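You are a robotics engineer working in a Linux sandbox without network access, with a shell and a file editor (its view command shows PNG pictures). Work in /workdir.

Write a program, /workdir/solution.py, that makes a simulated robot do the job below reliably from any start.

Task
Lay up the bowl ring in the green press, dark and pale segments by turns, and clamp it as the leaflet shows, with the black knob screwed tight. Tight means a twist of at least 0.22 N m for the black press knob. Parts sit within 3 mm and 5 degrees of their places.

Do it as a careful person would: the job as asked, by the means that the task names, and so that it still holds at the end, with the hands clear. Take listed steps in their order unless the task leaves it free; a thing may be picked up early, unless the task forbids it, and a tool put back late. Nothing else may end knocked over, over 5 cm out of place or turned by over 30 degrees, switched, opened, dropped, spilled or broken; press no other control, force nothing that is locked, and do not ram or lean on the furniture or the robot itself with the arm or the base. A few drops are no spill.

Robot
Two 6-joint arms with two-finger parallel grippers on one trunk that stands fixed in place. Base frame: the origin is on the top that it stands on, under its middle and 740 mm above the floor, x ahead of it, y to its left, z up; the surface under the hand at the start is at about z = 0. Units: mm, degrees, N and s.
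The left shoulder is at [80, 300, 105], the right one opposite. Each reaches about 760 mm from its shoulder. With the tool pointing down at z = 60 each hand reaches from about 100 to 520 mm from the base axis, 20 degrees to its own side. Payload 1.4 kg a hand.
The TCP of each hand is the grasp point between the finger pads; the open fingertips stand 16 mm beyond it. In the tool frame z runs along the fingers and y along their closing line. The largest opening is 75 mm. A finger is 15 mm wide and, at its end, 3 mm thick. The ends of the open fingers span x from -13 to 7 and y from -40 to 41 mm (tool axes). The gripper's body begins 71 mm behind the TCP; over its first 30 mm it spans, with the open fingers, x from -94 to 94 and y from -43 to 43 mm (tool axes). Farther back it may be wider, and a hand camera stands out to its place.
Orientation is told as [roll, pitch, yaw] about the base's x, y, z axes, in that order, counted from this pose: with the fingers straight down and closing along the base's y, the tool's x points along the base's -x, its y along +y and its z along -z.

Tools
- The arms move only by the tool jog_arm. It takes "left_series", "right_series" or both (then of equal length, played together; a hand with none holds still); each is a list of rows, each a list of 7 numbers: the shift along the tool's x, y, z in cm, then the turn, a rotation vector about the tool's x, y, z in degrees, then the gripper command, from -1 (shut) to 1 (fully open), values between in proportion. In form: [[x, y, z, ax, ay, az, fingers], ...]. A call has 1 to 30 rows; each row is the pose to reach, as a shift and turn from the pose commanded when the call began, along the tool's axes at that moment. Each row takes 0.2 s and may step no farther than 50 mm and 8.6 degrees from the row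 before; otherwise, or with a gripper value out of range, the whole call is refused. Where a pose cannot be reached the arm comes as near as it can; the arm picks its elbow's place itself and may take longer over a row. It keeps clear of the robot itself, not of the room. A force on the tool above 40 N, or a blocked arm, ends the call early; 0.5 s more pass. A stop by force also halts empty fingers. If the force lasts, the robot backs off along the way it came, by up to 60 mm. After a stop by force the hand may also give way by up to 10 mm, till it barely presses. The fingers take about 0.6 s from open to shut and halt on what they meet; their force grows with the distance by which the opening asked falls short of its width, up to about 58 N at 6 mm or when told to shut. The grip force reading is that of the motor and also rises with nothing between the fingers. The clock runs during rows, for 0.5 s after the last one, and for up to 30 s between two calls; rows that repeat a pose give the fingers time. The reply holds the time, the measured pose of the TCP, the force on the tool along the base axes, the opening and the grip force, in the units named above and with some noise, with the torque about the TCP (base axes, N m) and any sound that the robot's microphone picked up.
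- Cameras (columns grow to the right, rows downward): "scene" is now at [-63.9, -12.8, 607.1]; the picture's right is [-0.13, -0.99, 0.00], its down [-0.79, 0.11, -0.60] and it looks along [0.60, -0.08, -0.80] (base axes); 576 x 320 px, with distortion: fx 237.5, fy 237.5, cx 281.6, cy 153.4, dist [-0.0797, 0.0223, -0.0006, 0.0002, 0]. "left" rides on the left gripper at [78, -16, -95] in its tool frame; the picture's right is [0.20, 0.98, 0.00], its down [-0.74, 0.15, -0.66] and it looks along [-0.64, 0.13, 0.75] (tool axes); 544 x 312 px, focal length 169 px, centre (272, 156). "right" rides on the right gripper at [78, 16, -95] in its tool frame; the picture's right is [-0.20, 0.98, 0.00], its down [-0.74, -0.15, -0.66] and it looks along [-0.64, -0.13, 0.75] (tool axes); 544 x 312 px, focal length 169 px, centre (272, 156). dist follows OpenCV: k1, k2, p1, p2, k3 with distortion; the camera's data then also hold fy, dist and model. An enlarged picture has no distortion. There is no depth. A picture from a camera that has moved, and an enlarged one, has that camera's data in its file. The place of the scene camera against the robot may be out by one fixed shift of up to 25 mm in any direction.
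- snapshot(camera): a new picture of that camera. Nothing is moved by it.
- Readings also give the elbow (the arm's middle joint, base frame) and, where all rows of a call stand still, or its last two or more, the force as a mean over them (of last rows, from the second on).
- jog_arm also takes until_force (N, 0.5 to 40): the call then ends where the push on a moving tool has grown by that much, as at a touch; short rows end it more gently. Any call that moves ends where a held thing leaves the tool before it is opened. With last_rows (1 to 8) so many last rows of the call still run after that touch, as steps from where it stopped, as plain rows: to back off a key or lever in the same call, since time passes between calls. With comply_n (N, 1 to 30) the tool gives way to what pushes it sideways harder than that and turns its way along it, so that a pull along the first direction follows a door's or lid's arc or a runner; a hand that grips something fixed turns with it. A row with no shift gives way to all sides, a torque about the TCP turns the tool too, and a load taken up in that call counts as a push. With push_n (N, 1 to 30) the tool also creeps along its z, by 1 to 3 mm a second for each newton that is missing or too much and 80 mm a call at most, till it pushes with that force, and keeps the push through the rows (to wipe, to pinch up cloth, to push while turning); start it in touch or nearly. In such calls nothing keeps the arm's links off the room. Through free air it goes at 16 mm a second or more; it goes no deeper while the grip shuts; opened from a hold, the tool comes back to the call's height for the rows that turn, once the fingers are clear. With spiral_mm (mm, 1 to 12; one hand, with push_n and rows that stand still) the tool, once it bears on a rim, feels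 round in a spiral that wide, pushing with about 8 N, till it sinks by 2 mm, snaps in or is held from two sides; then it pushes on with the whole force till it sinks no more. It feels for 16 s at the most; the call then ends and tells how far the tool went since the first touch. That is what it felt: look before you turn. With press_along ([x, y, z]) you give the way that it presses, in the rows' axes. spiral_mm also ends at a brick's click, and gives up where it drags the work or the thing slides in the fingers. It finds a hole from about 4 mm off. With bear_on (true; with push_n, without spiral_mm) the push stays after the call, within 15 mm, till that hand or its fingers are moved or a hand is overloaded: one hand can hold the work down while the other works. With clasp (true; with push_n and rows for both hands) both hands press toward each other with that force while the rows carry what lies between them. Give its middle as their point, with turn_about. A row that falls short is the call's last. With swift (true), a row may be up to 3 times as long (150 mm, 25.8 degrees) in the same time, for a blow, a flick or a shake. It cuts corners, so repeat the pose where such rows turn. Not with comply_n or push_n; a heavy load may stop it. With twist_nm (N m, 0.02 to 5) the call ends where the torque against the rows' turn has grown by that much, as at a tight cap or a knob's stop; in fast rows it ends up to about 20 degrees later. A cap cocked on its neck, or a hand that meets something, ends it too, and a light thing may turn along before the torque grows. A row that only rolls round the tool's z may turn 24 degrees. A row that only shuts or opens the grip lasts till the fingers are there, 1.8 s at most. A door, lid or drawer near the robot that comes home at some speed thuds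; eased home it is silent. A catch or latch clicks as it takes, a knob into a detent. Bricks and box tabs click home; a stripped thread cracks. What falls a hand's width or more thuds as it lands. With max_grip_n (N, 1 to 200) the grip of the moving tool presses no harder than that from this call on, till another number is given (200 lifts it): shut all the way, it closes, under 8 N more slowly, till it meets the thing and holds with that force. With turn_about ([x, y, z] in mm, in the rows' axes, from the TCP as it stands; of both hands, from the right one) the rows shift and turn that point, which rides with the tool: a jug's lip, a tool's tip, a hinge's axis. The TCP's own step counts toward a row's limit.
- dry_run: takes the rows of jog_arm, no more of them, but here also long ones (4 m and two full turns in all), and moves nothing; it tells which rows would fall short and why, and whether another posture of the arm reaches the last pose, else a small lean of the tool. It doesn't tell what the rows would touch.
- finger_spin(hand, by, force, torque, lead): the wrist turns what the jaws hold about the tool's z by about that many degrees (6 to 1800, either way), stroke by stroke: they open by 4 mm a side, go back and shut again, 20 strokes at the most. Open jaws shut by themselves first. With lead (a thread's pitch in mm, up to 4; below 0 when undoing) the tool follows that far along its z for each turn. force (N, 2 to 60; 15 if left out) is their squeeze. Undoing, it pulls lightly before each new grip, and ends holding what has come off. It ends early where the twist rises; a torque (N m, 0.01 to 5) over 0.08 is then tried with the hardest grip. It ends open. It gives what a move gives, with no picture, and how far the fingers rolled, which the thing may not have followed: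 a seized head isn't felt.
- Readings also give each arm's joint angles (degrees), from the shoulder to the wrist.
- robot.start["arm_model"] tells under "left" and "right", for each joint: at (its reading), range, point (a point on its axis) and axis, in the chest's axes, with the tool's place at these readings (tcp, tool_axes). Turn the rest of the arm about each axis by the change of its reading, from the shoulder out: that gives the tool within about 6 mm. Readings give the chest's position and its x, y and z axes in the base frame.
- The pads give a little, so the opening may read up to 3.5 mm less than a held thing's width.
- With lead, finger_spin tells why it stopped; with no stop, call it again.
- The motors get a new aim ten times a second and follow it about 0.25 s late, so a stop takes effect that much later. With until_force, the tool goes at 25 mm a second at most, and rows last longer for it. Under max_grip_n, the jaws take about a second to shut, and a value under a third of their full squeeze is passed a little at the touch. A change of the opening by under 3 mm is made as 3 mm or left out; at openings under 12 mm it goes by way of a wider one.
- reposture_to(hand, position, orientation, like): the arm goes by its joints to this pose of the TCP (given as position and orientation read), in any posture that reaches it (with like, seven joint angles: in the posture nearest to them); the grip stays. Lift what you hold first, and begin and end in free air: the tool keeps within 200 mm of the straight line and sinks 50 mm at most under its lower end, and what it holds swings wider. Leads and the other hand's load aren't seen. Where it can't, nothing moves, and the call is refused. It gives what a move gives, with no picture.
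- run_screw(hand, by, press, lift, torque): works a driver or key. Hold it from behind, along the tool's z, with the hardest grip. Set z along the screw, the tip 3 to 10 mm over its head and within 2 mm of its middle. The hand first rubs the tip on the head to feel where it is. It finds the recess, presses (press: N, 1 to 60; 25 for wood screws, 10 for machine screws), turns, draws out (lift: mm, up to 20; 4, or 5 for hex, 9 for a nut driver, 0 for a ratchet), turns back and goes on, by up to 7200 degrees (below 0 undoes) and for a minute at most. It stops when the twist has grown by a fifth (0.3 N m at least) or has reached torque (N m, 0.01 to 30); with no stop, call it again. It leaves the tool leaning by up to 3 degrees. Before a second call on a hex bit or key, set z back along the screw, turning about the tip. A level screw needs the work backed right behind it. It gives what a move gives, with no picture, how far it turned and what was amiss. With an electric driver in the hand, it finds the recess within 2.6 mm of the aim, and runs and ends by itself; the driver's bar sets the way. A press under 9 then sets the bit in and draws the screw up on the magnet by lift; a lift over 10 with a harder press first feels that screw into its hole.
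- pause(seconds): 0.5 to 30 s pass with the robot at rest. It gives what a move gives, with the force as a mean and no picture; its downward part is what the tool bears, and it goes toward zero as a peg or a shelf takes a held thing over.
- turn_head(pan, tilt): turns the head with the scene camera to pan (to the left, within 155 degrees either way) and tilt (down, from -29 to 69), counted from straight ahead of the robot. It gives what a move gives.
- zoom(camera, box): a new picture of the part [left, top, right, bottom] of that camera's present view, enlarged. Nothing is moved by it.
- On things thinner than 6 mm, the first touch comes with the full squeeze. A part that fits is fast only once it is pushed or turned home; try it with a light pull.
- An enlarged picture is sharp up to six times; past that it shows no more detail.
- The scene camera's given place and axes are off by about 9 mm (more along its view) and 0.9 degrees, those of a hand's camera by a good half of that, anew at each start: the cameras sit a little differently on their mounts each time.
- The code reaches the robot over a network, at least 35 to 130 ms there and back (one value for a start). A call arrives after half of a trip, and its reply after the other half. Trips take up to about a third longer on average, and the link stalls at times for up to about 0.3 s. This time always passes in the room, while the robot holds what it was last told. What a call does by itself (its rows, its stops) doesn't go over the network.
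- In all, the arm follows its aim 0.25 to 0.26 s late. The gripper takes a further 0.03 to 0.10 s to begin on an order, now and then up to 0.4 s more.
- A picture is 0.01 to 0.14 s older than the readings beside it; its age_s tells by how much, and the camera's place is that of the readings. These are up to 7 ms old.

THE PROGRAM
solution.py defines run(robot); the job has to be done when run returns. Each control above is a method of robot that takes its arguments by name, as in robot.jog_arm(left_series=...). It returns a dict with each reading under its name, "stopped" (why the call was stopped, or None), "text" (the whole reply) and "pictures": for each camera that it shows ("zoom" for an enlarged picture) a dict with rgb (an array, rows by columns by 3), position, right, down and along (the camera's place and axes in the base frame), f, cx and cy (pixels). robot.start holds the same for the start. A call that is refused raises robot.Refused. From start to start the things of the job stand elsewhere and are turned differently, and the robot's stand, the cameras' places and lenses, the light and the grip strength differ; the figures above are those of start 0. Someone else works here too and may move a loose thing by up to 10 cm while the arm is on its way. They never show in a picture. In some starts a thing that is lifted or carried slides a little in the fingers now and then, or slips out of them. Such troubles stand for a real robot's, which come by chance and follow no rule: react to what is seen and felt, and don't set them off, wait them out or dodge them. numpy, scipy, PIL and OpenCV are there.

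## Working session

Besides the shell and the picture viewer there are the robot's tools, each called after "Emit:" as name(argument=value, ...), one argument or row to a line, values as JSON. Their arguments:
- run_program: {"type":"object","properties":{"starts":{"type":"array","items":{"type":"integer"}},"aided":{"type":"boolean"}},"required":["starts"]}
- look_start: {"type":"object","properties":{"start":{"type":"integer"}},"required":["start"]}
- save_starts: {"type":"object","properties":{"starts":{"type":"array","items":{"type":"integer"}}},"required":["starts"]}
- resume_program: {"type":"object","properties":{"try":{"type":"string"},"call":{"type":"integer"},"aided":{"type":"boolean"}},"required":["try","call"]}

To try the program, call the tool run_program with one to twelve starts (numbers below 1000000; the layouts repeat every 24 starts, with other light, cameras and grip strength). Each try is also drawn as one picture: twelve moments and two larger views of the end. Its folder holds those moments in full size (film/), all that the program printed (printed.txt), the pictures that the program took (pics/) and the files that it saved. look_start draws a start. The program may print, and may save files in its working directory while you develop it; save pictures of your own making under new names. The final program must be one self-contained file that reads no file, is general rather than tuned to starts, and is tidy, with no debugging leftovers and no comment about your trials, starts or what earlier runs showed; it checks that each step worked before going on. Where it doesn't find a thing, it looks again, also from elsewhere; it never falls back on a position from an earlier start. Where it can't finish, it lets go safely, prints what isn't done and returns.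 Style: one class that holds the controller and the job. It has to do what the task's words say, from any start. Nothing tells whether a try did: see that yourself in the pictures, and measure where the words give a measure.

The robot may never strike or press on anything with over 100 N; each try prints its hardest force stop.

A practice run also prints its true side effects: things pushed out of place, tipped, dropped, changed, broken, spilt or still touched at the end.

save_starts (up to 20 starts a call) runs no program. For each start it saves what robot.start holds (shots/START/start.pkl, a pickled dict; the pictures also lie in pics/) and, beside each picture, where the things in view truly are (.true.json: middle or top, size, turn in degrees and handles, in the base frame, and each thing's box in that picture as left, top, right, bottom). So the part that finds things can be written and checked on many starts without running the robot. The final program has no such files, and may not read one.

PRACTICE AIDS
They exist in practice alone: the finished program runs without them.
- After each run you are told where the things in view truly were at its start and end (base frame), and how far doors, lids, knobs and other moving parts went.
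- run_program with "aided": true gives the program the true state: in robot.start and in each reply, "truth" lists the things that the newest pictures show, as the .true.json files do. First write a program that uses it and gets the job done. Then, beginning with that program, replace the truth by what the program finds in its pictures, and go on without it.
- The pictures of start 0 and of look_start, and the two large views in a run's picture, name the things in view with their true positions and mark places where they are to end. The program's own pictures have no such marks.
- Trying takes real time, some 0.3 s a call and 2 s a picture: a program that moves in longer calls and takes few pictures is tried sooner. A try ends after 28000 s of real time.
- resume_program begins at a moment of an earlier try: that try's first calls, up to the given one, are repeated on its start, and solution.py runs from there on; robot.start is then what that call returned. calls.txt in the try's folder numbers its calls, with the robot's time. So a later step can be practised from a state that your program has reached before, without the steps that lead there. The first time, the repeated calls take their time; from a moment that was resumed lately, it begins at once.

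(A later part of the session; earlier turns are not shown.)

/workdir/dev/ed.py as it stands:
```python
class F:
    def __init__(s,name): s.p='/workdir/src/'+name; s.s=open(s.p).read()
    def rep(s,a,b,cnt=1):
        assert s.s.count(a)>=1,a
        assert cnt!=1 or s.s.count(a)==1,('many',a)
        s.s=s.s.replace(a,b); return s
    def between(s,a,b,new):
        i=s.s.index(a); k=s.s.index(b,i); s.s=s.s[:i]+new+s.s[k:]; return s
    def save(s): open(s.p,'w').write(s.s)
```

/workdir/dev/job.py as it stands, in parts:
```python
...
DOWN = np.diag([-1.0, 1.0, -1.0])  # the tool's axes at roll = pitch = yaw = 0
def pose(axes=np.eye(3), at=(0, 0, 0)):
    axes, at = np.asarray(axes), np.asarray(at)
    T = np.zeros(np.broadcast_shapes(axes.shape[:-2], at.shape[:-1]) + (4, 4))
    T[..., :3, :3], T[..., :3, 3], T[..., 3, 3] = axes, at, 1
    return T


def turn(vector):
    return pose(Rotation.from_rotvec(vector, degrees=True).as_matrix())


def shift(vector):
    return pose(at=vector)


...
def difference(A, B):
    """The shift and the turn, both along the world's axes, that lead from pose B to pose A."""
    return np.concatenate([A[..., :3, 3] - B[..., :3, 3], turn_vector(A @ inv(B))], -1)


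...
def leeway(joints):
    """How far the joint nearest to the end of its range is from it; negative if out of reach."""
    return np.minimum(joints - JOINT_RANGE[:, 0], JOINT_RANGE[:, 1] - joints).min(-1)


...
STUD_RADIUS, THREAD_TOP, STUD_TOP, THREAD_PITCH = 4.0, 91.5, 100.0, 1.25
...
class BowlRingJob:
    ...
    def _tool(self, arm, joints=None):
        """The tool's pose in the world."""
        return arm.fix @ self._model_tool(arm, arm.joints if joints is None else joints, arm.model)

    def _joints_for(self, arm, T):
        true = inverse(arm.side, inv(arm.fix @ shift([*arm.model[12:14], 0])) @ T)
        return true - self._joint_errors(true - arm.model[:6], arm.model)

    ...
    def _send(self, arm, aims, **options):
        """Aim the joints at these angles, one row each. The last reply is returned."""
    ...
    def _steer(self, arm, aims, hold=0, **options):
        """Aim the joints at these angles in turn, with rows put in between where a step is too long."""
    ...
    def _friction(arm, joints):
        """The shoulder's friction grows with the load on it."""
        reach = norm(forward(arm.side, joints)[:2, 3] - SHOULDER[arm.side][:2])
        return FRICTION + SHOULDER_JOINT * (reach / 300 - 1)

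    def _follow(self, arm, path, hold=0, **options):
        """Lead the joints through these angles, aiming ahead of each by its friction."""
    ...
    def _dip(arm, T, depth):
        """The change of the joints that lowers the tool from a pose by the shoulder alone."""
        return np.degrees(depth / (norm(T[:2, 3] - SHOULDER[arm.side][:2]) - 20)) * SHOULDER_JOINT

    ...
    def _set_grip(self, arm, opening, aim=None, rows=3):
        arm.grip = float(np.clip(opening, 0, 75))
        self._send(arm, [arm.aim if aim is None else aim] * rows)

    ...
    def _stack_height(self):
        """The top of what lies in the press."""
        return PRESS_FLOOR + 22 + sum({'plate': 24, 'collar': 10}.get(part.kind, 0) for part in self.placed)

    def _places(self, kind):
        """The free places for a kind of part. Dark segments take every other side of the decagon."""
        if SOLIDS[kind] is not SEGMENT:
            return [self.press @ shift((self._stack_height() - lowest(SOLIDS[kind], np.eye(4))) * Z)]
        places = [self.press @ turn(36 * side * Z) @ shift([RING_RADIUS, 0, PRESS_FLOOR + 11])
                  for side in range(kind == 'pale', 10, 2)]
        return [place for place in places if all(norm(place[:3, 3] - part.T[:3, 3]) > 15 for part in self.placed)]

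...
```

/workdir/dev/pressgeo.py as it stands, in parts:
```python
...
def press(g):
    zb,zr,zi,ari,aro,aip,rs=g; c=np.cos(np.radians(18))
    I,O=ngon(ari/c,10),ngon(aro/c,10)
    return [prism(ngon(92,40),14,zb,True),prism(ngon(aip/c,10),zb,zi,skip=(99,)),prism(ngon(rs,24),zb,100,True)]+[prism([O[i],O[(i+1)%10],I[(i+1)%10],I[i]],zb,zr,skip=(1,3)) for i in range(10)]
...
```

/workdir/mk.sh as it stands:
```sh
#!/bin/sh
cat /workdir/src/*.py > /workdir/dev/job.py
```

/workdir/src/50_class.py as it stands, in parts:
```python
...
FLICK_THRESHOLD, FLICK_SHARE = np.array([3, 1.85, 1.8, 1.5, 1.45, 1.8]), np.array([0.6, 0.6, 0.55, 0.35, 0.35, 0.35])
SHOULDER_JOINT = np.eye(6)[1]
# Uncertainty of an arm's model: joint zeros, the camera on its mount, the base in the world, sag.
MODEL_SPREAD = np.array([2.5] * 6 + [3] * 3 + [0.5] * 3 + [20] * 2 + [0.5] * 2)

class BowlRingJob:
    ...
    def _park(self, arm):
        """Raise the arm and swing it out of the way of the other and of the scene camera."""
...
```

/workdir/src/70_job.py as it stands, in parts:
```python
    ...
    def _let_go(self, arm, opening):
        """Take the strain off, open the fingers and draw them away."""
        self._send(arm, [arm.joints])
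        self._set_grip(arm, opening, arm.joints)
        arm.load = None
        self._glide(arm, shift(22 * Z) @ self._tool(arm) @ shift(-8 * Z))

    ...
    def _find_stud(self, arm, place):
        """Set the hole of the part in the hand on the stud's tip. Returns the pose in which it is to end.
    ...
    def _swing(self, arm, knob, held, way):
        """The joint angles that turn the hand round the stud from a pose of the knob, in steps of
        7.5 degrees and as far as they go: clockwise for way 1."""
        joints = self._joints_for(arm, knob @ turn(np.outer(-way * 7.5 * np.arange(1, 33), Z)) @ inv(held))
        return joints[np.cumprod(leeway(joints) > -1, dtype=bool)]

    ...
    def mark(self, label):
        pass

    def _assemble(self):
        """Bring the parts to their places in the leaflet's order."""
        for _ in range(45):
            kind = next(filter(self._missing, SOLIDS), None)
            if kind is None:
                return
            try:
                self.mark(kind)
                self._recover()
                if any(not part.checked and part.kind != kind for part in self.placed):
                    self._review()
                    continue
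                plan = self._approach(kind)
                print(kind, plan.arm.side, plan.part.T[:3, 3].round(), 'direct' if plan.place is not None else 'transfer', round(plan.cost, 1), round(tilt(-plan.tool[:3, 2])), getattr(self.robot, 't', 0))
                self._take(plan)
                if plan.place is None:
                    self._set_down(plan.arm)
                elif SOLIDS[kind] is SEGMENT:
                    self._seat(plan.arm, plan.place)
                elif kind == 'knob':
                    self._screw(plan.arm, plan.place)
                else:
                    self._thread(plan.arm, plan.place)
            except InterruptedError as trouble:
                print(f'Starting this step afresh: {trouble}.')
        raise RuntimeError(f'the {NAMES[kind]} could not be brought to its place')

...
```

Emit:
resume_program(
  try="014_start4",
  call=488,
  aided=true,
)

```text
start 4: the program ran to its end; ended at 923 s after 263 calls; force stops 0; side effects: ring knob is still touched; picture: runs/016_start4/film.png
truly, at the start (base frame, mm): walnut segment middle [280.0, 80.0, 25.0], turned -90.0 degrees; maple segment middle [251.0, 18.0, 25.0], turned -2.0 degrees; walnut segment middle [280.0, -70.0, 25.0], turned -82.0 degrees; maple segment middle [395.0, 103.0, 25.0], turned -14.0 degrees; walnut segment middle [392.0, 5.0, 25.0], turned -149.0 degrees; maple segment middle [328.0, -46.0, 25.0], turned -104.0 degrees; walnut segment middle [509.0, 95.0, 25.0], turned 129.0 degrees; maple segment middle [275.0, -370.0, 25.0], turned -82.0 degrees; walnut segment middle [272.0, -471.0, 25.0], turned -63.0 degrees; maple segment middle [282.0, -542.0, 25.0], turned -129.0 degrees; clear press plate middle [460.0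, -420.0, 33.0], turned -90.0 degrees; brass collar middle [551.0, -74.0, 19.0], turned -38.0 degrees; black press knob middle [392.0, -549.0, 25.0], turned -92.0 degrees; ring press middle [370.0, -220.0, 57.0], turned -90.0 degrees; bowl ring board middle [400.0, -220.0, 11.0], turned -90.0 degrees; truck chassis middle [410.0, 550.0, 149.0], turned 92.0 degrees
truly, at the end (base frame, mm): walnut segment middle [391.0, -281.0, 39.0], turned -162.0 degrees; maple segment middle [421.0, -182.0, 39.0], turned -54.0 degrees; walnut segment middle [434.0, -220.0, 39.0], turned -90.0 degrees; maple segment middle [306.0, -220.0, 39.0], turned 90.0 degrees; walnut segment middle [319.0, -259.0, 39.0], turned 127.0 degrees; maple segment middle [422.0, -258.0, 39.0], turned -126.0 degrees; walnut segment middle [318.0, -182.0, 39.0], turned 54.0 degrees; maple segment middle [350.0, -159.0, 39.0], turned 18.0 degrees; walnut segment middle [389.0, -159.0, 39.0], turned -17.0 degrees; maple segment middle [351.0, -281.0, 39.0], turned 163.0 degrees; clear press plate middle [370.0, -220.0, 62.0], turned -60.0 degrees; brass collar middle [370.0, -220.0, 79.0], turned -28.0 degrees; black press knob middle [370.0, -223.0, 111.0], turned -44.0 degrees; ring press middle [370.0, -220.0, 57.0], turned -90.0 degrees; wheel tray middle [180.0, 570.0, 163.0], turned 89.0 degrees; bowl ring board middle [400.0, -220.0, 11.0], turned -90.0 degrees
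```

```bash
cd /workdir; grep -E "^(AIM|RES|Trace|END)" runs/016_start4/out.txt | cut -c1-200;  grep load runs/016_start4/out.txt | head -12
```

```text
AIM [0. 0.] [-0.3 -0.2  3.8] [-0.2 -0.1  3.8] ([370.0, -221.0, 115.0], -45.0, 1)
RES [-0.2 -0.1  3.8] [ 0.2 -0.2 -6.2] ([370.0, -221.0, 105.0], -45.0, 1) 711.6
AIM [1.2 0. ] [1.9 0.3 5. ] [0.8 1.1 5.2] ([371.0, -220.0, 116.0], -45.0, 1)
AIM [1.2 0. ] [0.9 0.1 3.2] [ 1.1 -1.5  3.1] ([371.0, -222.0, 114.0], -45.0, 0)
AIM [1.2 0. ] [1.5 0.  3.5] [ 1.  -0.1  3.1] ([371.0, -221.0, 114.0], -45.0, 0)
RES [ 1.  -0.1  3.1] [ 0.5  0.1 -8.4] ([370.0, -220.0, 103.0], -45.0, 2) 727.7
AIM [0.6 1. ] [0.5 1.  3.5] [0.4 0.5 3.8] ([370.0, -220.0, 115.0], -45.0, 1)
RES [0.4 0.5 3.8] [-0.4  0.8 -8.2] ([370.0, -220.0, 102.0], -45.0, 0) 733.4
AIM [-0.6  1. ] [-0.3  1.   3.8] [-0.4  0.2  3.2] ([369.0, -220.0, 114.0], -45.0, 2)
AIM [-0.6  1. ] [-0.5  1.2  2.8] [-0.6  1.4  2.2] ([369.0, -219.0, 113.0], -45.0, 1)
RES [-0.6  1.4  2.2] [-0.4  0.8 -6.8] ([370.0, -220.0, 104.0], -45.0, 1) 740.9
AIM [-1.2  0. ] [-1.5  0.4  3.6] [-1.4  0.1  3.7] ([368.0, -221.0, 115.0], -44.0, 1)
RES [-1.4  0.1  3.7] [-1.   0.1 -0.1] ([369.0, -221.0, 111.0], -44.0, 0) 749.1
AIM [-0.6 -1. ] [-2.1 -0.4  3.8] [-2.4 -0.4  4. ] ([368.0, -221.0, 115.0], -44.0, 1)
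AIM [-0.6 -1. ] [-0.3 -1.2  4.3] [-0.4 -1.3  4.1] ([369.0, -222.0, 115.0], -44.0, 1)
RES [-0.4 -1.3  4.1] [ 0.1 -1.   0. ] ([370.0, -222.0, 111.0], -44.0, 0) 760.0
AIM [ 0.6 -1. ] [ 0.4 -1.3  2.8] [ 0.  -1.6  2.5] ([370.0, -222.0, 114.0], -44.0, 1)
AIM [ 0.6 -1. ] [ 0.6 -0.6  3.2] [ 0.4 -0.6  3. ] ([370.0, -221.0, 114.0], -44.0, 1)
RES [ 0.4 -0.6  3. ] [-0.1  0.1 -7.9] ([370.0, -220.0, 103.0], -44.0, 1) 773.2
AIM [1.7 1. ] [1.8 0.7 3.5] [1.4 1.7 3.2] ([371.0, -219.0, 114.0], -44.0, 1)
AIM [1.7 1. ] [2.  1.2 3.7] [ 2.  -0.   3.7] ([372.0, -221.0, 115.0], -44.0, 0)
AIM [1.7 1. ] [1.6 1.4 3.8] [1.2 0.9 3.6] ([371.0, -220.0, 115.0], -44.0, 0)
RES [1.2 0.9 3.6] [ 0.9  0.3 -6.7] ([371.0, -220.0, 105.0], -44.0, 2) 790.5
AIM [0. 2.] [-0.3  2.3  4.2] [-0.7  2.5  4.2] ([369.0, -218.0, 115.0], -45.0, 1)
AIM [0. 2.] [0.2 2.5 4.2] [0.2 1.3 3.9] ([370.0, -219.0, 115.0], -45.0, 1)
AIM [0. 2.] [0.4 2.  3.9] [-0.1  2.2  3.7] ([370.0, -219.0, 115.0], -45.0, 1)
RES [-0.1  2.2  3.7] [ 0.2  2.4 -0.3] ([370.0, -219.0, 111.0], -45.0, 1) 806.5
AIM [-1.7  1. ] [-1.5  1.1  2.5] [-1.6 -0.4  2.4] ([368.0, -221.0, 113.0], -45.0, 0)
AIM [-1.7  1. ] [-1.4  1.2  3.9] [-1.8  1.6  3.6] ([368.0, -219.0, 115.0], -45.0, 1)
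RES [-1.8  1.6  3.6] [-1.3  2.   0.1] ([368.0, -219.0, 111.0], -45.0, 1) 818.7
AIM [-1.7 -1. ] [-1.1 -0.4  3.8] [-0.7 -1.6  3.5] ([369.0, -222.0, 115.0], -45.0, 0)
AIM [-1.7 -1. ] [-1.9 -0.9  3.7] [-2.8 -1.5  3.8] ([367.0, -222.0, 115.0], -45.0, 1)
AIM [-1.7 -1. ] [-1.9 -1.2  4.1] [-1.8 -1.9  3.7] ([368.0, -222.0, 115.0], -45.0, 0)
AIM [-1.7 -1. ] [-1.8 -0.8  3.8] [-1.8 -1.2  3.7] ([368.0, -222.0, 115.0], -45.0, 0)
RES [-1.8 -1.2  3.7] [-1.3 -0.9  0. ] ([368.0, -222.0, 111.0], -45.0, 1) 836.4
AIM [-0. -2.] [ 0.4 -1.9  2.9] [-0.2 -2.3  2.8] ([370.0, -223.0, 114.0], -45.0, 0)
RES [-0.2 -2.3  2.8] [ 0.1 -2.  -0. ] ([370.0, -223.0, 111.0], -45.0, 1) 841.1
AIM [ 1.7 -1. ] [ 1.7 -1.   2.7] [ 1.7 -2.1  2.4] ([372.0, -222.0, 113.0], -45.0, 0)
AIM [ 1.7 -1. ] [ 1.7 -1.5  4. ] [ 1.3 -0.4  4. ] ([371.0, -221.0, 115.0], -45.0, 0)
AIM [ 1.7 -1. ] [ 1.8 -1.2  3.1] [ 1.6 -2.4  2.9] ([372.0, -223.0, 114.0], -45.0, 0)
AIM [ 1.7 -1. ] [ 2.  -1.3  3.9] [ 1.5 -0.5  3.6] ([371.0, -221.0, 115.0], -45.0, 0)
RES [ 1.5 -0.5  3.6] [ 0.6 -0.  -6.6] ([371.0, -221.0, 104.0], -45.0, 2) 863.5
AIM [2.8 0. ] [ 2.  -0.2  3.2] [ 2.1 -1.3  2.8] ([372.0, -222.0, 114.0], -44.0, 0)
AIM [2.8 0. ] [ 2.7 -0.3  3.8] [ 2.4 -0.3  3.7] ([372.0, -221.0, 115.0], -44.0, 0)
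RES [ 2.4 -0.3  3.7] [ 3.  -0.3 -0.2] ([373.0, -221.0, 111.0], -44.0, 1) 876.8
AIM [0.  2.8] [0.1 2.7 2.1] [-0.4  2.1  2.2] ([370.0, -219.0, 113.0], -45.0, 1)
AIM [0.  2.8] [-0.9  2.4  4.2] [-0.8  2.   4.1] ([369.0, -219.0, 115.0], -45.0, 1)
AIM [0.  2.8] [0.1 2.9 3.8] [0.8 1.6 4. ] ([371.0, -219.0, 115.0], -45.0, 1)
AIM [0.  2.8] [0.2 2.7 4. ] [-0.1  2.9  3.8] ([370.0, -218.0, 115.0], -46.0, 1)
RES [-0.1  2.9  3.8] [ 0.1  3.4 -0.3] ([370.0, -218.0, 111.0], -46.0, 1) 892.9
AIM [-2.8  0. ] [-2.8 -0.1  3.6] [-2.9 -1.7  3.6] ([367.0, -222.0, 115.0], -45.0, 0)
AIM [-2.8  0. ] [-2.8 -0.2  4. ] [-3.2  0.8  3.7] ([367.0, -220.0, 115.0], -45.0, 1)
AIM [-2.8  0. ] [-3.1  0.1  4.1] [-2.8 -1.2  4. ] ([367.0, -222.0, 115.0], -45.0, 0)
AIM [-2.8  0. ] [-2.5  0.3  3.6] [-3.   0.4  3.7] ([367.0, -220.0, 115.0], -45.0, 1)
RES [-3.   0.4  3.7] [-3.   1.2 -0. ] ([367.0, -220.0, 111.0], -45.0, 1) 907.9
AIM [-0.  -2.8] [ 0.1 -2.7  2.1] [-0.2 -4.7  2.4] ([370.0, -225.0, 113.0], -45.0, 1)
AIM [-0.  -2.8] [ 0.5 -2.7  4.4] [ 0.4 -2.2  4.1] ([370.0, -223.0, 115.0], -44.0, 1)
AIM [-0.  -2.8] [ 0.2 -2.8  4.1] [-0.1 -2.7  4.2] ([370.0, -223.0, 115.0], -44.0, 1)
RES [-0.1 -2.7  4.2] [-0.  -2.4 -0.3] ([370.0, -223.0, 111.0], -44.0, 0) 921.5
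  load knob 0.83 192 [-0.  -0.  -0.2  1.3 -1.1 -0.3]
  load knob 0.85 192 [-0.1 -0.   0.   0.1 -0.   0.1]
  load knob 0.84 192 [ 0.   0.  -0.  -0.1  0.  -0.1]
  load knob 0.85 192 [ 0.  -0.   0.   0.   0.   0.1]
  load knob 0.85 192 [-0. -0.  0. -0. -0.  0.]
  load knob 0.85 192 [ 0.   0.  -0.  -0.1  0.  -0. ]
  load knob 0.83 198 [ 0.  -0.1  0.4  1.4 -0.6 -0.2]
  load knob 0.85 198 [ 0.  -0.  -0.   0.1 -0.  -0. ]
  load knob 0.85 198 [-0.   0.   0.  -0.  -0.   0.1]
  load knob 0.85 198 [ 0.   0.  -0.  -0.1  0.  -0. ]
  load knob 0.84 198 [-0.  0.  0. -0.  0. -0.]
  load knob 0.85 197 [ 0.   0.  -0.  -0.1  0.   0. ]
```

```bash
cd /workdir/dev && python3 - <<'E'
from ed import F
f=F('70_job.py')
f.between("    def _swing(self","    def _recover",'''    def _swing(self, arm, height, way):
        """The joint angles that swing the hand round the stud, clockwise for way 1, in steps of
        7.5 degrees and as far as they go. The knob in its grip is at the given height."""
        knob = self._tool(arm) @ arm.load.held
        yaws = np.degrees(np.arctan2(knob[1, 0], knob[0, 0])) - way * 7.5 * np.arange(33)
        joints = self._joints_for(arm, shift([*self.press[:2, 3], height]) @ turn(np.outer(yaws, Z)) @ inv(arm.load.held))
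        return joints[:1 + np.cumprod(leeway(joints[1:]) > -1).sum()]

    def _is_tight(self, arm, height):
        """Wind the hand up against the knob, and tell whether that bears the twist without giving way."""
        here, ahead = arm.joints, np.diff(self._swing(arm, height, 1)[:2], axis=0).sum(0) / 7.5
        for angle in (4, 6, 8, 10, 12):
            twist = self._steer(arm, [here + angle * ahead], hold=2)[arm.side + '_wrist_torque'][2]
            print('    twist', angle, twist, arm.joints - here)
            if twist > TIGHTENING:
                return True
        return False

    def _screw(self, arm, place):
        """Screw the knob, which the hand holds on the stud's tip, down stroke by stroke till it is tight."""
        load, travel, turned = arm.load, THREAD_TOP - self._stack_height(), 0
        while turned < 1.8 * 360 * travel / THREAD_PITCH:
            height = place[2, 3] + max(0, travel - THREAD_PITCH * turned / 360)
            before = self._tool(arm)
            stroke = self._swing(arm, height - (3 if turned < 400 else 1), 1)[:-2]
            met = len(stroke) > 1 and self._follow(arm, stroke, twist_nm=0.25)['stopped']
            turned += (-difference(self._tool(arm), before)[5] + 30) % 360 - 30
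            print('    stroke', round(turned), met, arm.joints, arm.opening, self.robot.t, self.tr())
            if met and self._is_tight(arm, height):
                return turned
            self._send(arm, [arm.joints])
            self._set_grip(arm, 68, arm.joints, rows=2)
            knob = self._tool(arm) @ load.held
            across = turn(np.degrees(np.arctan2(-before[0, 1], before[1, 1]) * 0) * Z)
            load.held = KNOB_GRIP @ turn(np.degrees(np.arctan2(*(inv(self._tool(arm)) @ knob)[1::-1, 0])) * 0 * Z)
            back = self._swing(arm, height, -1)
            self._follow(arm, back[:1 + (len(back) - 1) // 8 * 8], hold=1)
            self._set_grip(arm, 0, arm.joints, rows=2)
        raise RuntimeError('the knob does not come tight')

''')
f.save()
E
```

```text
(no output)
```

```bash
cd /workdir/dev && python3 - <<'E'
from ed import F
f=F('70_job.py')
f.between("    def _swing(self","    def _recover",'''    def _swing(self, arm, height, way):
        """The joint angles that swing the hand round the stud, clockwise for way 1, in steps of
        7.5 degrees and as far as they go. The knob in its grip is at the given height."""
        knob = self._tool(arm) @ arm.load.held
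        yaws = np.degrees(np.arctan2(knob[1, 0], knob[0, 0])) - way * 7.5 * np.arange(33)
        joints = self._joints_for(arm, shift([*self.press[:2, 3], height]) @ turn(np.outer(yaws, Z)) @ inv(arm.load.held))
        return joints[:1 + np.cumprod(leeway(joints[1:]) > -1).sum()]

    def _is_tight(self, arm):
        """Wind the wrist up against the knob, and tell whether that bears the twist."""
        here = arm.joints
        for angle in range(4, 15, 2):
            twist = self._steer(arm, [here + angle * np.eye(6)[5]], hold=2)[arm.side + '_wrist_torque'][2]
            print('    twist', angle, twist, arm.joints - here)
            if twist > TIGHTENING:
                return True
        return False

    def _screw(self, arm, place):
        """Screw the knob, which the hand holds on the stud's tip, down stroke by stroke till it is tight."""
        load, travel, turned = arm.load, THREAD_TOP - self._stack_height(), 0
        load.held = load.held @ turn(np.degrees(np.arctan2(-load.held[1, 0], load.held[1, 1])) * Z)
        for _ in range(70):
            height, before = place[2, 3] + max(0, travel - THREAD_PITCH * turned / 360), self._tool(arm)
            met = self._follow(arm, self._swing(arm, height - (3 if turned < 400 else 1), 1), twist_nm=0.25)['stopped']
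            turned += (-difference(self._tool(arm), before)[5] + 30) % 360 - 30
            print('    stroke', round(turned), met, arm.joints, arm.opening, self.robot.t, self.tr())
            if met and self._is_tight(arm):
                return turned
            self._send(arm, [arm.joints])
            self._set_grip(arm, 68, arm.joints, rows=2)
            load.held = pose(DOWN, [-6, 0, 1])
            back = self._swing(arm, height, -1)
            self._follow(arm, back[:1 + (len(back) - 1) // 8 * 8], hold=1)
            self._set_grip(arm, 0, arm.joints, rows=2)
        raise RuntimeError('the knob does not come tight')

''')
f.rep('''                    self._screw(plan.arm, plan.place)''','''                    self._find_stud(plan.arm, plan.place)
                    self.mark('onknob')
                    self._screw(plan.arm, plan.place)''')
f.save()
f=F('50_class.py')
f.rep("SHOULDER_JOINT = np.eye(6)[1]\n","SHOULDER_JOINT = np.eye(6)[1]\nTIGHTENING = 0.45  # N m, as read: the twist that is asked for, the wrist's friction and a margin\n").save()
E
cd .. && ./mk.sh && cat > dev/e3.py <<'E'
arm=j.main; load=arm.load
for p in j.placed: p.checked=True
place=j._places('knob')[0]
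def tr():
    t=[t for t in R.truth if 'knob' in t['name']]; p=[t for t in R.truth if t['name']=='ring press']
    return (t[0]['centre'],t[0]['yaw'],t[0]['tilt']) if t else None,p and p[0]['yaw']
j.tr=tr
print(j._screw(arm,place),tr())
here=arm.joints
for angle in (0,4,8,12,16,20,25,30,40):
    r=j._steer(arm,[here+angle*np.eye(6)[5]],hold=2); print('over',angle,r['right_wrist_torque'],arm.joints-here,arm.opening,tr(),[l for l in r['text'].split('\n') if not l.startswith(('left','right','chest','head','t:'))])
j._send(arm,[arm.joints]*3); print(tr())
j._let_go(arm,68); print(tr())
j._park(arm); R.snapshot(camera='scene')
E
echo '{"state":"/workdir/runs/014_start4/state_onknob_488.pkl","code":"/workdir/dev/e3.py"}' > dev/cfg.json
```

```text
(no output)
```

Emit:
resume_program(
  try="014_start4",
  call=488,
  aided=true,
)

```text
start 4: the program crashed; ended at 934 s after 99 calls; force stops 0; side effects: ring knob is still touched; picture: runs/017_start4/film.png
truly, at the start (base frame, mm): walnut segment middle [280.0, 80.0, 25.0], turned -90.0 degrees; maple segment middle [251.0, 18.0, 25.0], turned -2.0 degrees; walnut segment middle [280.0, -70.0, 25.0], turned -82.0 degrees; maple segment middle [395.0, 103.0, 25.0], turned -14.0 degrees; walnut segment middle [392.0, 5.0, 25.0], turned -149.0 degrees; maple segment middle [328.0, -46.0, 25.0], turned -104.0 degrees; walnut segment middle [509.0, 95.0, 25.0], turned 129.0 degrees; maple segment middle [275.0, -370.0, 25.0], turned -82.0 degrees; walnut segment middle [272.0, -471.0, 25.0], turned -63.0 degrees; maple segment middle [282.0, -542.0, 25.0], turned -129.0 degrees; clear press plate middle [460.0, -420.0, 33.0], turned -90.0 degrees; brass collar middle [551.0, -74.0, 19.0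], turned -38.0 degrees; black press knob middle [392.0, -549.0, 25.0], turned -92.0 degrees; ring press middle [370.0, -220.0, 57.0], turned -90.0 degrees; bowl ring board middle [400.0, -220.0, 11.0], turned -90.0 degrees; truck chassis middle [410.0, 550.0, 149.0], turned 92.0 degrees
truly, at the end (base frame, mm): walnut segment middle [369.0, -293.0, 39.0], turned -177.0 degrees; maple segment middle [426.0, -206.0, 39.0], turned -69.0 degrees; walnut segment middle [428.0, -246.0, 39.0], turned -105.0 degrees; maple segment middle [304.0, -212.0, 39.0], turned 74.0 degrees; walnut segment middle [307.0, -252.0, 39.0], turned 111.0 degrees; maple segment middle [406.0, -279.0, 39.0], turned -141.0 degrees; walnut segment middle [326.0, -178.0, 39.0], turned 39.0 degrees; maple segment middle [363.0, -164.0, 39.0], turned 2.0 degrees; walnut segment middle [401.0, -175.0, 39.0], turned -33.0 degrees; maple segment middle [331.0, -282.0, 39.0], turned 147.0 degrees; clear press plate middle [366.0, -229.0, 62.0], turned -75.0 degrees; brass collar middle [366.0, -228.0, 79.0], turned -43.0 degrees; black press knob middle [366.0, -229.0, 95.0], turned -145.0 degrees; ring press middle [366.0, -229.0, 57.0], turned -106.0 degrees; bowl ring board middle [400.0, -220.0, 11.0], turned -90.0 degrees; wheel tray middle [180.0, 570.0, 163.0], turned 89.0 degrees
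Traceback (most recent call last):
  File "solution.py", line 15, in run
    if cfg.get('code'): exec(open(cfg['code']).read(),dict(vars(job),j=j,R=R))
                        ~~~~^^^^^^^^^^^^^^^^^^^^^^^^^^^^^^^^^^^^^^^^^^^^^^^^^^
  File "<string>", line 8, in <module>
  File "/workdir/dev/job.py", line 1560, in _screw
    self._send(arm, [arm.joints])
    ~~~~~~~~~~^^^^^^^^^^^^^^^^^^^
  File "/workdir/dev/job.py", line 690, in _send
    reply = self.robot.jog_arm(**{arm.side + '_series': rows.tolist()}, **options)
  File "/workdir/dev/harness.py", line 9, in f
    r=getattr(s._r,name)(**k); s.log.append((name,k,r)); s.t=r.get('t',s.t); s.truth=r.get('truth',s.truth); return r
Refused: row 1 steps farther than a row can; nothing moved
```

```bash
cd /workdir; cut -c1-220 runs/017_start4/out.txt
```

```text
    stroke 0 stopped in row 3 (right hand): the torque grew by the amount asked; the commanded pose is now the measured one [ 19.1  16.3  89.3  75.4  87.7 -53.9] 38.8 706.2 (([370.0, -220.0, 102.0], -45.0, 0), -90.0)
    twist 4 0.05 [-0.1  0.  -0.  -0.1  0.   1.3]
    twist 6 0.06 [-0.1  0.  -0.1 -0.3  0.1  3.3]
    twist 8 0.08 [-0.1  0.2 -0.3 -0.3  0.2  5.7]
    twist 10 0.12 [-0.2  0.3 -0.4 -0.4  0.2  7.2]
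    twist 12 0.07 [-0.3  0.3 -0.5 -0.6  0.3  9.3]
    twist 14 0.08 [-0.4  0.4 -0.5 -0.8  0.4 11.1]
    stroke 3 stopped in row 4 (right hand): the torque grew by the amount asked; the commanded pose is now the measured one [ 20.1   9.6  99.4  71.9  89.  -98.8] 38.5 720.4 (([370.0, -220.0, 102.0], -59.0, 0), -90.0)
    twist 4 0.09 [ 0.  -0.   0.  -0.1 -0.   0.9]
    twist 6 0.08 [ 0.  -0.   0.  -0.3 -0.   2.3]
    twist 8 0.08 [-0.  -0.   0.1 -0.6 -0.1  4.1]
    twist 10 0.06 [-0.1  0.   0.1 -0.8 -0.1  5.9]
    twist 12 0.01 [-0.1 -0.   0.1 -1.1 -0.2  7.9]
    twist 14 0.07 [ 0.1 -0.   0.1 -1.4 -0.1 10.3]
    stroke 216 None [  7.2   7.8 102.   70.1  88.8 109.6] 38.5 739.2 (([370.0, -220.0, 102.0], 80.0, 0), -90.0)
    stroke 340 stopped in row 21 (right hand): the torque grew by the amount asked; the commanded pose is now the measured one [ 8.8 15.7 92.5 72.2 88.9 52.5] 38.5 754.3 (([370.0, -220.0, 101.0], -43.0, 0), -90.0)
    twist 4 0.09 [ 0.1  0.  -0.1 -0.1  0.  -1.1]
    twist 6 0.07 [ 0.   0.  -0.1  0.   0.1  0.3]
    twist 8 0.02 [ 0.1  0.  -0.1  0.3  0.1  2.3]
    twist 10 0.01 [-0.1  0.1 -0.1  0.5  0.1  4.2]
    twist 12 0.0 [-0.2  0.1 -0.1  0.7  0.1  6. ]
    twist 14 0.0 [-0.2  0.1 -0.1  0.9  0.3  8.1]
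    stroke 576 None [  7.1   7.2 102.5  69.2  88.9 107.5] 38.8 778.8 (([370.0, -220.0, 100.0], 82.0, 0), -90.0)
    stroke 585 stopped in row 5 (right hand): the torque grew by the amount asked; the commanded pose is now the measured one [ 18.5  14.8  93.1  72.1  88.9 -52.7] 38.5 790.3 (([370.0, -220.0, 100.0], 73.0, 0), -90.0)
    twist 4 0.08 [-0.   0.  -0.   0.2 -0.1 -0.8]
    twist 6 0.06 [ 0.  -0.   0.  -0.   0.   0.7]
    twist 8 0.05 [ 0.1 -0.   0.1 -0.3  0.2  2.4]
    twist 10 0.04 [-0.  -0.   0.  -0.4  0.3  4.1]
    twist 12 0.05 [-0.  -0.   0.  -0.6  0.4  6.1]
    twist 14 0.06 [-0.  -0.1  0.1 -0.9  0.5  8.2]
    stroke 819 None [  7.2   8.  102.   70.1  89.4 108.5] 39.8 811.4 (([370.0, -220.0, 99.0], -164.0, 0), -90.0)
    stroke 1008 None [  7.3   8.2 102.   69.9  88.8 108.5] 40.5 826.7 (([370.0, -220.0, 99.0], 11.0, 0), -90.0)
    stroke 1197 None [  7.2   8.3 102.2  69.6  88.3 108. ] 41.5 842.2 (([370.0, -220.0, 98.0], -174.0, 0), -90.0)
    stroke 1385 None [  7.3   8.3 102.2  69.5  88.5 108.1] 42.0 857.5 (([370.0, -220.0, 98.0], 2.0, 0), -90.0)
    stroke 1574 None [  7.2   8.1 102.6  69.   88.2 107.5] 42.5 872.9 (([370.0, -220.0, 97.0], 176.0, 0), -90.0)
    stroke 1764 None [  7.2   8.1 102.8  68.9  88.2 107.6] 42.5 888.3 (([370.0, -220.0, 96.0], -9.0, 0), -90.0)
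    stroke 1953 None [  7.2   8.1 102.8  68.9  88.2 107.7] 42.2 903.7 (([370.0, -220.0, 96.0], 164.0, 0), -90.0)
    stroke 2141 None [  7.2   8.5 102.6  68.9  88.1 106.8] 41.5 919.1 (([370.0, -220.0, 95.0], -21.0, 0), -90.0)
    stroke 2322 None [  7.9   8.6 102.7  68.4  88.1  99.6] 38.2 934.4 (([366.0, -229.0, 95.0], -145.0, 0), -106.0)
Traceback (most recent call last):
  File "solution.py", line 15, in run
    if cfg.get('code'): exec(open(cfg['code']).read(),dict(vars(job),j=j,R=R))
                        ~~~~^^^^^^^^^^^^^^^^^^^^^^^^^^^^^^^^^^^^^^^^^^^^^^^^^^
  File "<string>", line 8, in <module>
  File "/workdir/dev/job.py", line 1560, in _screw
    self._send(arm, [arm.joints])
    ~~~~~~~~~~^^^^^^^^^^^^^^^^^^^
  File "/workdir/dev/job.py", line 690, in _send
    reply = self.robot.jog_arm(**{arm.side + '_series': rows.tolist()}, **options)
  File "/workdir/dev/harness.py", line 9, in f
    r=getattr(s._r,name)(**k); s.log.append((name,k,r)); s.t=r.get('t',s.t); s.truth=r.get('truth',s.truth); return r
Refused: row 1 steps farther than a row can; nothing moved
```

```bash
cd /workdir && python3 - <<'E'
import pickle,numpy as np
L=pickle.load(open('/workdir/runs/017_start4/log.pkl','rb'))
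for i in list(range(1,9))+list(range(len(L)-7,len(L))):
    n,k,r=L[i]
    print(i,len(k['right_series']),r.get('t'),r.get('right_joint angles')[-1],r.get('right_ft_force'),r.get('right_wrist_torque'),r.get('right_opening'),r['right_finger_force'],r['stopped'] and 'stop')
print(L[-1][2]['text'][-500:])
E
cat > dev/e4.py <<'E'
arm=j.main; load=arm.load
place=j._places('knob')[0]
def tr():
    t=[t for t in R.truth if 'knob' in t['name']]; p=[t for t in R.truth if t['name']=='ring press']
    return (t[0]['centre'][2],t[0]['yaw'],t[0]['tilt']) if t else None,p and (p[0]['centre'][:2],p[0]['yaw'])
travel,turned=7.5,0
load.held = load.held @ turn(np.degrees(np.arctan2(-load.held[1, 0], load.held[1, 1])) * Z)
def yaw(): T=j._tool(arm); return -np.degrees(np.arctan2(T[1,1],T[0,1]))
def show(r): print(round(turned),'lag',arm.aim-arm.joints,'F',r['right_ft_force'],'M',r['right_wrist_torque'],arm.opening,tr(),flush=True)
done=False
for _ in range(20):
    height=place[2,3]+max(0,travel-1.25*turned/360); path=j._swing(arm,height-(3 if turned<400 else 1),1)
    aims,reached,way=[],arm.joints,np.zeros(6)
    for q in path:
        mv=abs(q-reached)>0.25; way,reached=np.where(mv,np.sign(q-reached),way),np.where(mv,q,reached)
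        aims.append(reached+j._friction(arm,reached)*way-SAG)
    i=0
    while i<len(aims):
        n=1 if turned>2120 else 4 if turned>1700 else 30
        y=yaw(); r=j._steer(arm,aims[i:i+n]); i+=n; turned+=(yaw()-y+30)%360-30; show(r)
        if tr()[1] and abs(tr()[1][1]+90)>4 or arm.aim[5]-arm.joints[5]>14: done=True; break
    if done: break
    j._steer(arm,[arm.joints]); j._set_grip(arm,68,arm.joints,rows=2)
    load.held=pose(DOWN,[-6,0,1]); back=j._swing(arm,height,-1); j._follow(arm,back[:1+(len(back)-1)//8*8],hold=1); j._set_grip(arm,0,arm.joints,rows=2)
    print('regrip')
show(j._steer(arm,[arm.joints],hold=2))
here=arm.joints
for angle in (0,2,4,6,8,10,12):
    r=j._steer(arm,[here+angle*np.eye(6)[5]],hold=2); print('pure',angle,arm.joints-here,end=' '); show(r)
show(j._steer(arm,[arm.joints],hold=2))
here=arm.joints
for angle in (0,4,8,12,16):
    r=j._steer(arm,[here+angle*np.eye(6)[5]+j._dip(arm,j._tool(arm),22)],hold=2); print('pressed',angle,arm.joints-here,end=' '); show(r)
show(j._steer(arm,[arm.joints],hold=2))
j._let_go(arm,68); print(tr())
E
echo '{"state":"/workdir/runs/014_start4/state_onknob_488.pkl","code":"/workdir/dev/e4.py"}' > dev/cfg.json
```

```text
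1 26 706.2 -53.9 [-0.2, -1.7, 0.0] [-0.01, 0.47, -0.08] 38.8 50.2 stop
2 3 707.4 -52.6 [1.3, -1.5, -0.5] [0.09, 0.8, 0.05] 38.8 51.4 None
3 3 708.5 -50.6 [0.8, -2.0, -1.7] [0.11, 0.88, 0.06] 38.8 50.5 None
4 3 709.7 -48.2 [-0.3, -2.8, -2.5] [0.39, 0.53, 0.08] 38.8 50.5 None
5 3 710.8 -46.7 [1.1, -2.8, -1.7] [0.31, 0.85, 0.12] 38.8 50.5 None
6 3 712.0 -44.6 [2.4, -3.8, -2.1] [0.32, 0.97, 0.07] 38.5 51.3 None
7 3 713.2 -42.8 [3.7, -4.1, -0.7] [0.42, 1.03, 0.08] 38.5 50.8 None
8 1 713.9 -42.8 [-1.4, -2.4, -1.8] [0.25, 0.57, -0.07] 38.5 50.4 None
92 2 913.0 -69.6 [3.0, 1.4, 3.7] [-0.08, -0.2, -0.08] 41.5 50.8 None
93 28 919.1 106.8 [3.3, 2.0, 1.1] [-0.17, -0.13, 0.12] 41.5 51.0 None
94 1 919.9 105.9 [1.2, 0.2, 0.1] [0.18, 0.85, -0.12] 41.5 51.1 None
95 2 920.8 102.9 [-1.9, -0.8, -0.5] [0.03, -0.01, -0.04] 68.5 0.1 None
96 27 926.8 -67.4 [4.7, 1.1, 1.0] [-0.02, 0.04, -0.03] 68.5 0.1 None
97 2 928.3 -69.2 [1.6, 0.9, 0.6] [-0.09, -0.67, -0.09] 40.5 51.1 None
98 28 934.4 99.6 [5.7, 0.6, 0.7] [-0.24, 0.49, 1.62] 38.2 48.8 None
48.0, 278.0, 365.2]
right_position: [368.4, -207.7, 94.4]
right_orientation: [0.0, 1.9, -91.7]
right_ft_force: [5.7, 0.6, 0.7]
right_wrist_torque: [-0.24, 0.49, 1.62]
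right_opening: 38.2
right_finger_force: 48.8
right_joint angles: [7.9, 8.6, 0.0, 102.7, 68.5, 88.1, 99.6]
right_elbow: [119.0, -291.9, 366.0]
right joints allow a turn about the tool's z of: [0.0, -240.0]
chest position: [0.0, -0.0, 104.8]
chest axes: [[1.0, 0.0, 0.0], [0.0, 1.0, 0.0], [0.0, 0.0, 1.0]]
head pan, tilt: [-26.4, 51.9]
```

Emit:
resume_program(
  try="014_start4",
  call=488,
  aided=true,
)

```text
start 4: the program ran to its end; ended at 937 s after 122 calls; force stops 0; side effects: none; picture: runs/018_start4/film.png
truly, at the start (base frame, mm): walnut segment middle [280.0, 80.0, 25.0], turned -90.0 degrees; maple segment middle [251.0, 18.0, 25.0], turned -2.0 degrees; walnut segment middle [280.0, -70.0, 25.0], turned -82.0 degrees; maple segment middle [395.0, 103.0, 25.0], turned -14.0 degrees; walnut segment middle [392.0, 5.0, 25.0], turned -149.0 degrees; maple segment middle [328.0, -46.0, 25.0], turned -104.0 degrees; walnut segment middle [509.0, 95.0, 25.0], turned 129.0 degrees; maple segment middle [275.0, -370.0, 25.0], turned -82.0 degrees; walnut segment middle [272.0, -471.0, 25.0], turned -63.0 degrees; maple segment middle [282.0, -542.0, 25.0], turned -129.0 degrees; clear press plate middle [460.0, -420.0, 33.0], turned -90.0 degrees; brass collar middle [551.0, -74.0, 19.0], turned -38.0 degrees; black press knob middle [392.0, -549.0, 25.0], turned -92.0 degrees; ring press middle [370.0, -220.0, 57.0], turned -90.0 degrees; bowl ring board middle [400.0, -220.0, 11.0], turned -90.0 degrees; truck chassis middle [410.0, 550.0, 149.0], turned 92.0 degrees
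truly, at the end (base frame, mm): walnut segment middle [387.0, -280.0, 39.0], turned -167.0 degrees; maple segment middle [427.0, -185.0, 39.0], turned -59.0 degrees; walnut segment middle [436.0, -224.0, 39.0], turned -95.0 degrees; maple segment middle [308.0, -212.0, 39.0], turned 85.0 degrees; walnut segment middle [318.0, -251.0, 39.0], turned 121.0 degrees; maple segment middle [421.0, -260.0, 39.0], turned -131.0 degrees; walnut segment middle [324.0, -175.0, 39.0], turned 49.0 degrees; maple segment middle [358.0, -155.0, 39.0], turned 13.0 degrees; walnut segment middle [397.0, -159.0, 39.0], turned -23.0 degrees; maple segment middle [348.0, -277.0, 39.0], turned 157.0 degrees; clear press plate middle [372.0, -218.0, 62.0], turned -65.0 degrees; brass collar middle [372.0, -218.0, 79.0], turned -33.0 degrees; black press knob middle [372.0, -218.0, 95.0], turned -144.0 degrees; ring press middle [372.0, -218.0, 57.0], turned -95.0 degrees; wheel tray middle [180.0, 570.0, 163.0], turned 89.0 degrees; bowl ring board middle [400.0, -220.0, 11.0], turned -90.0 degrees
```

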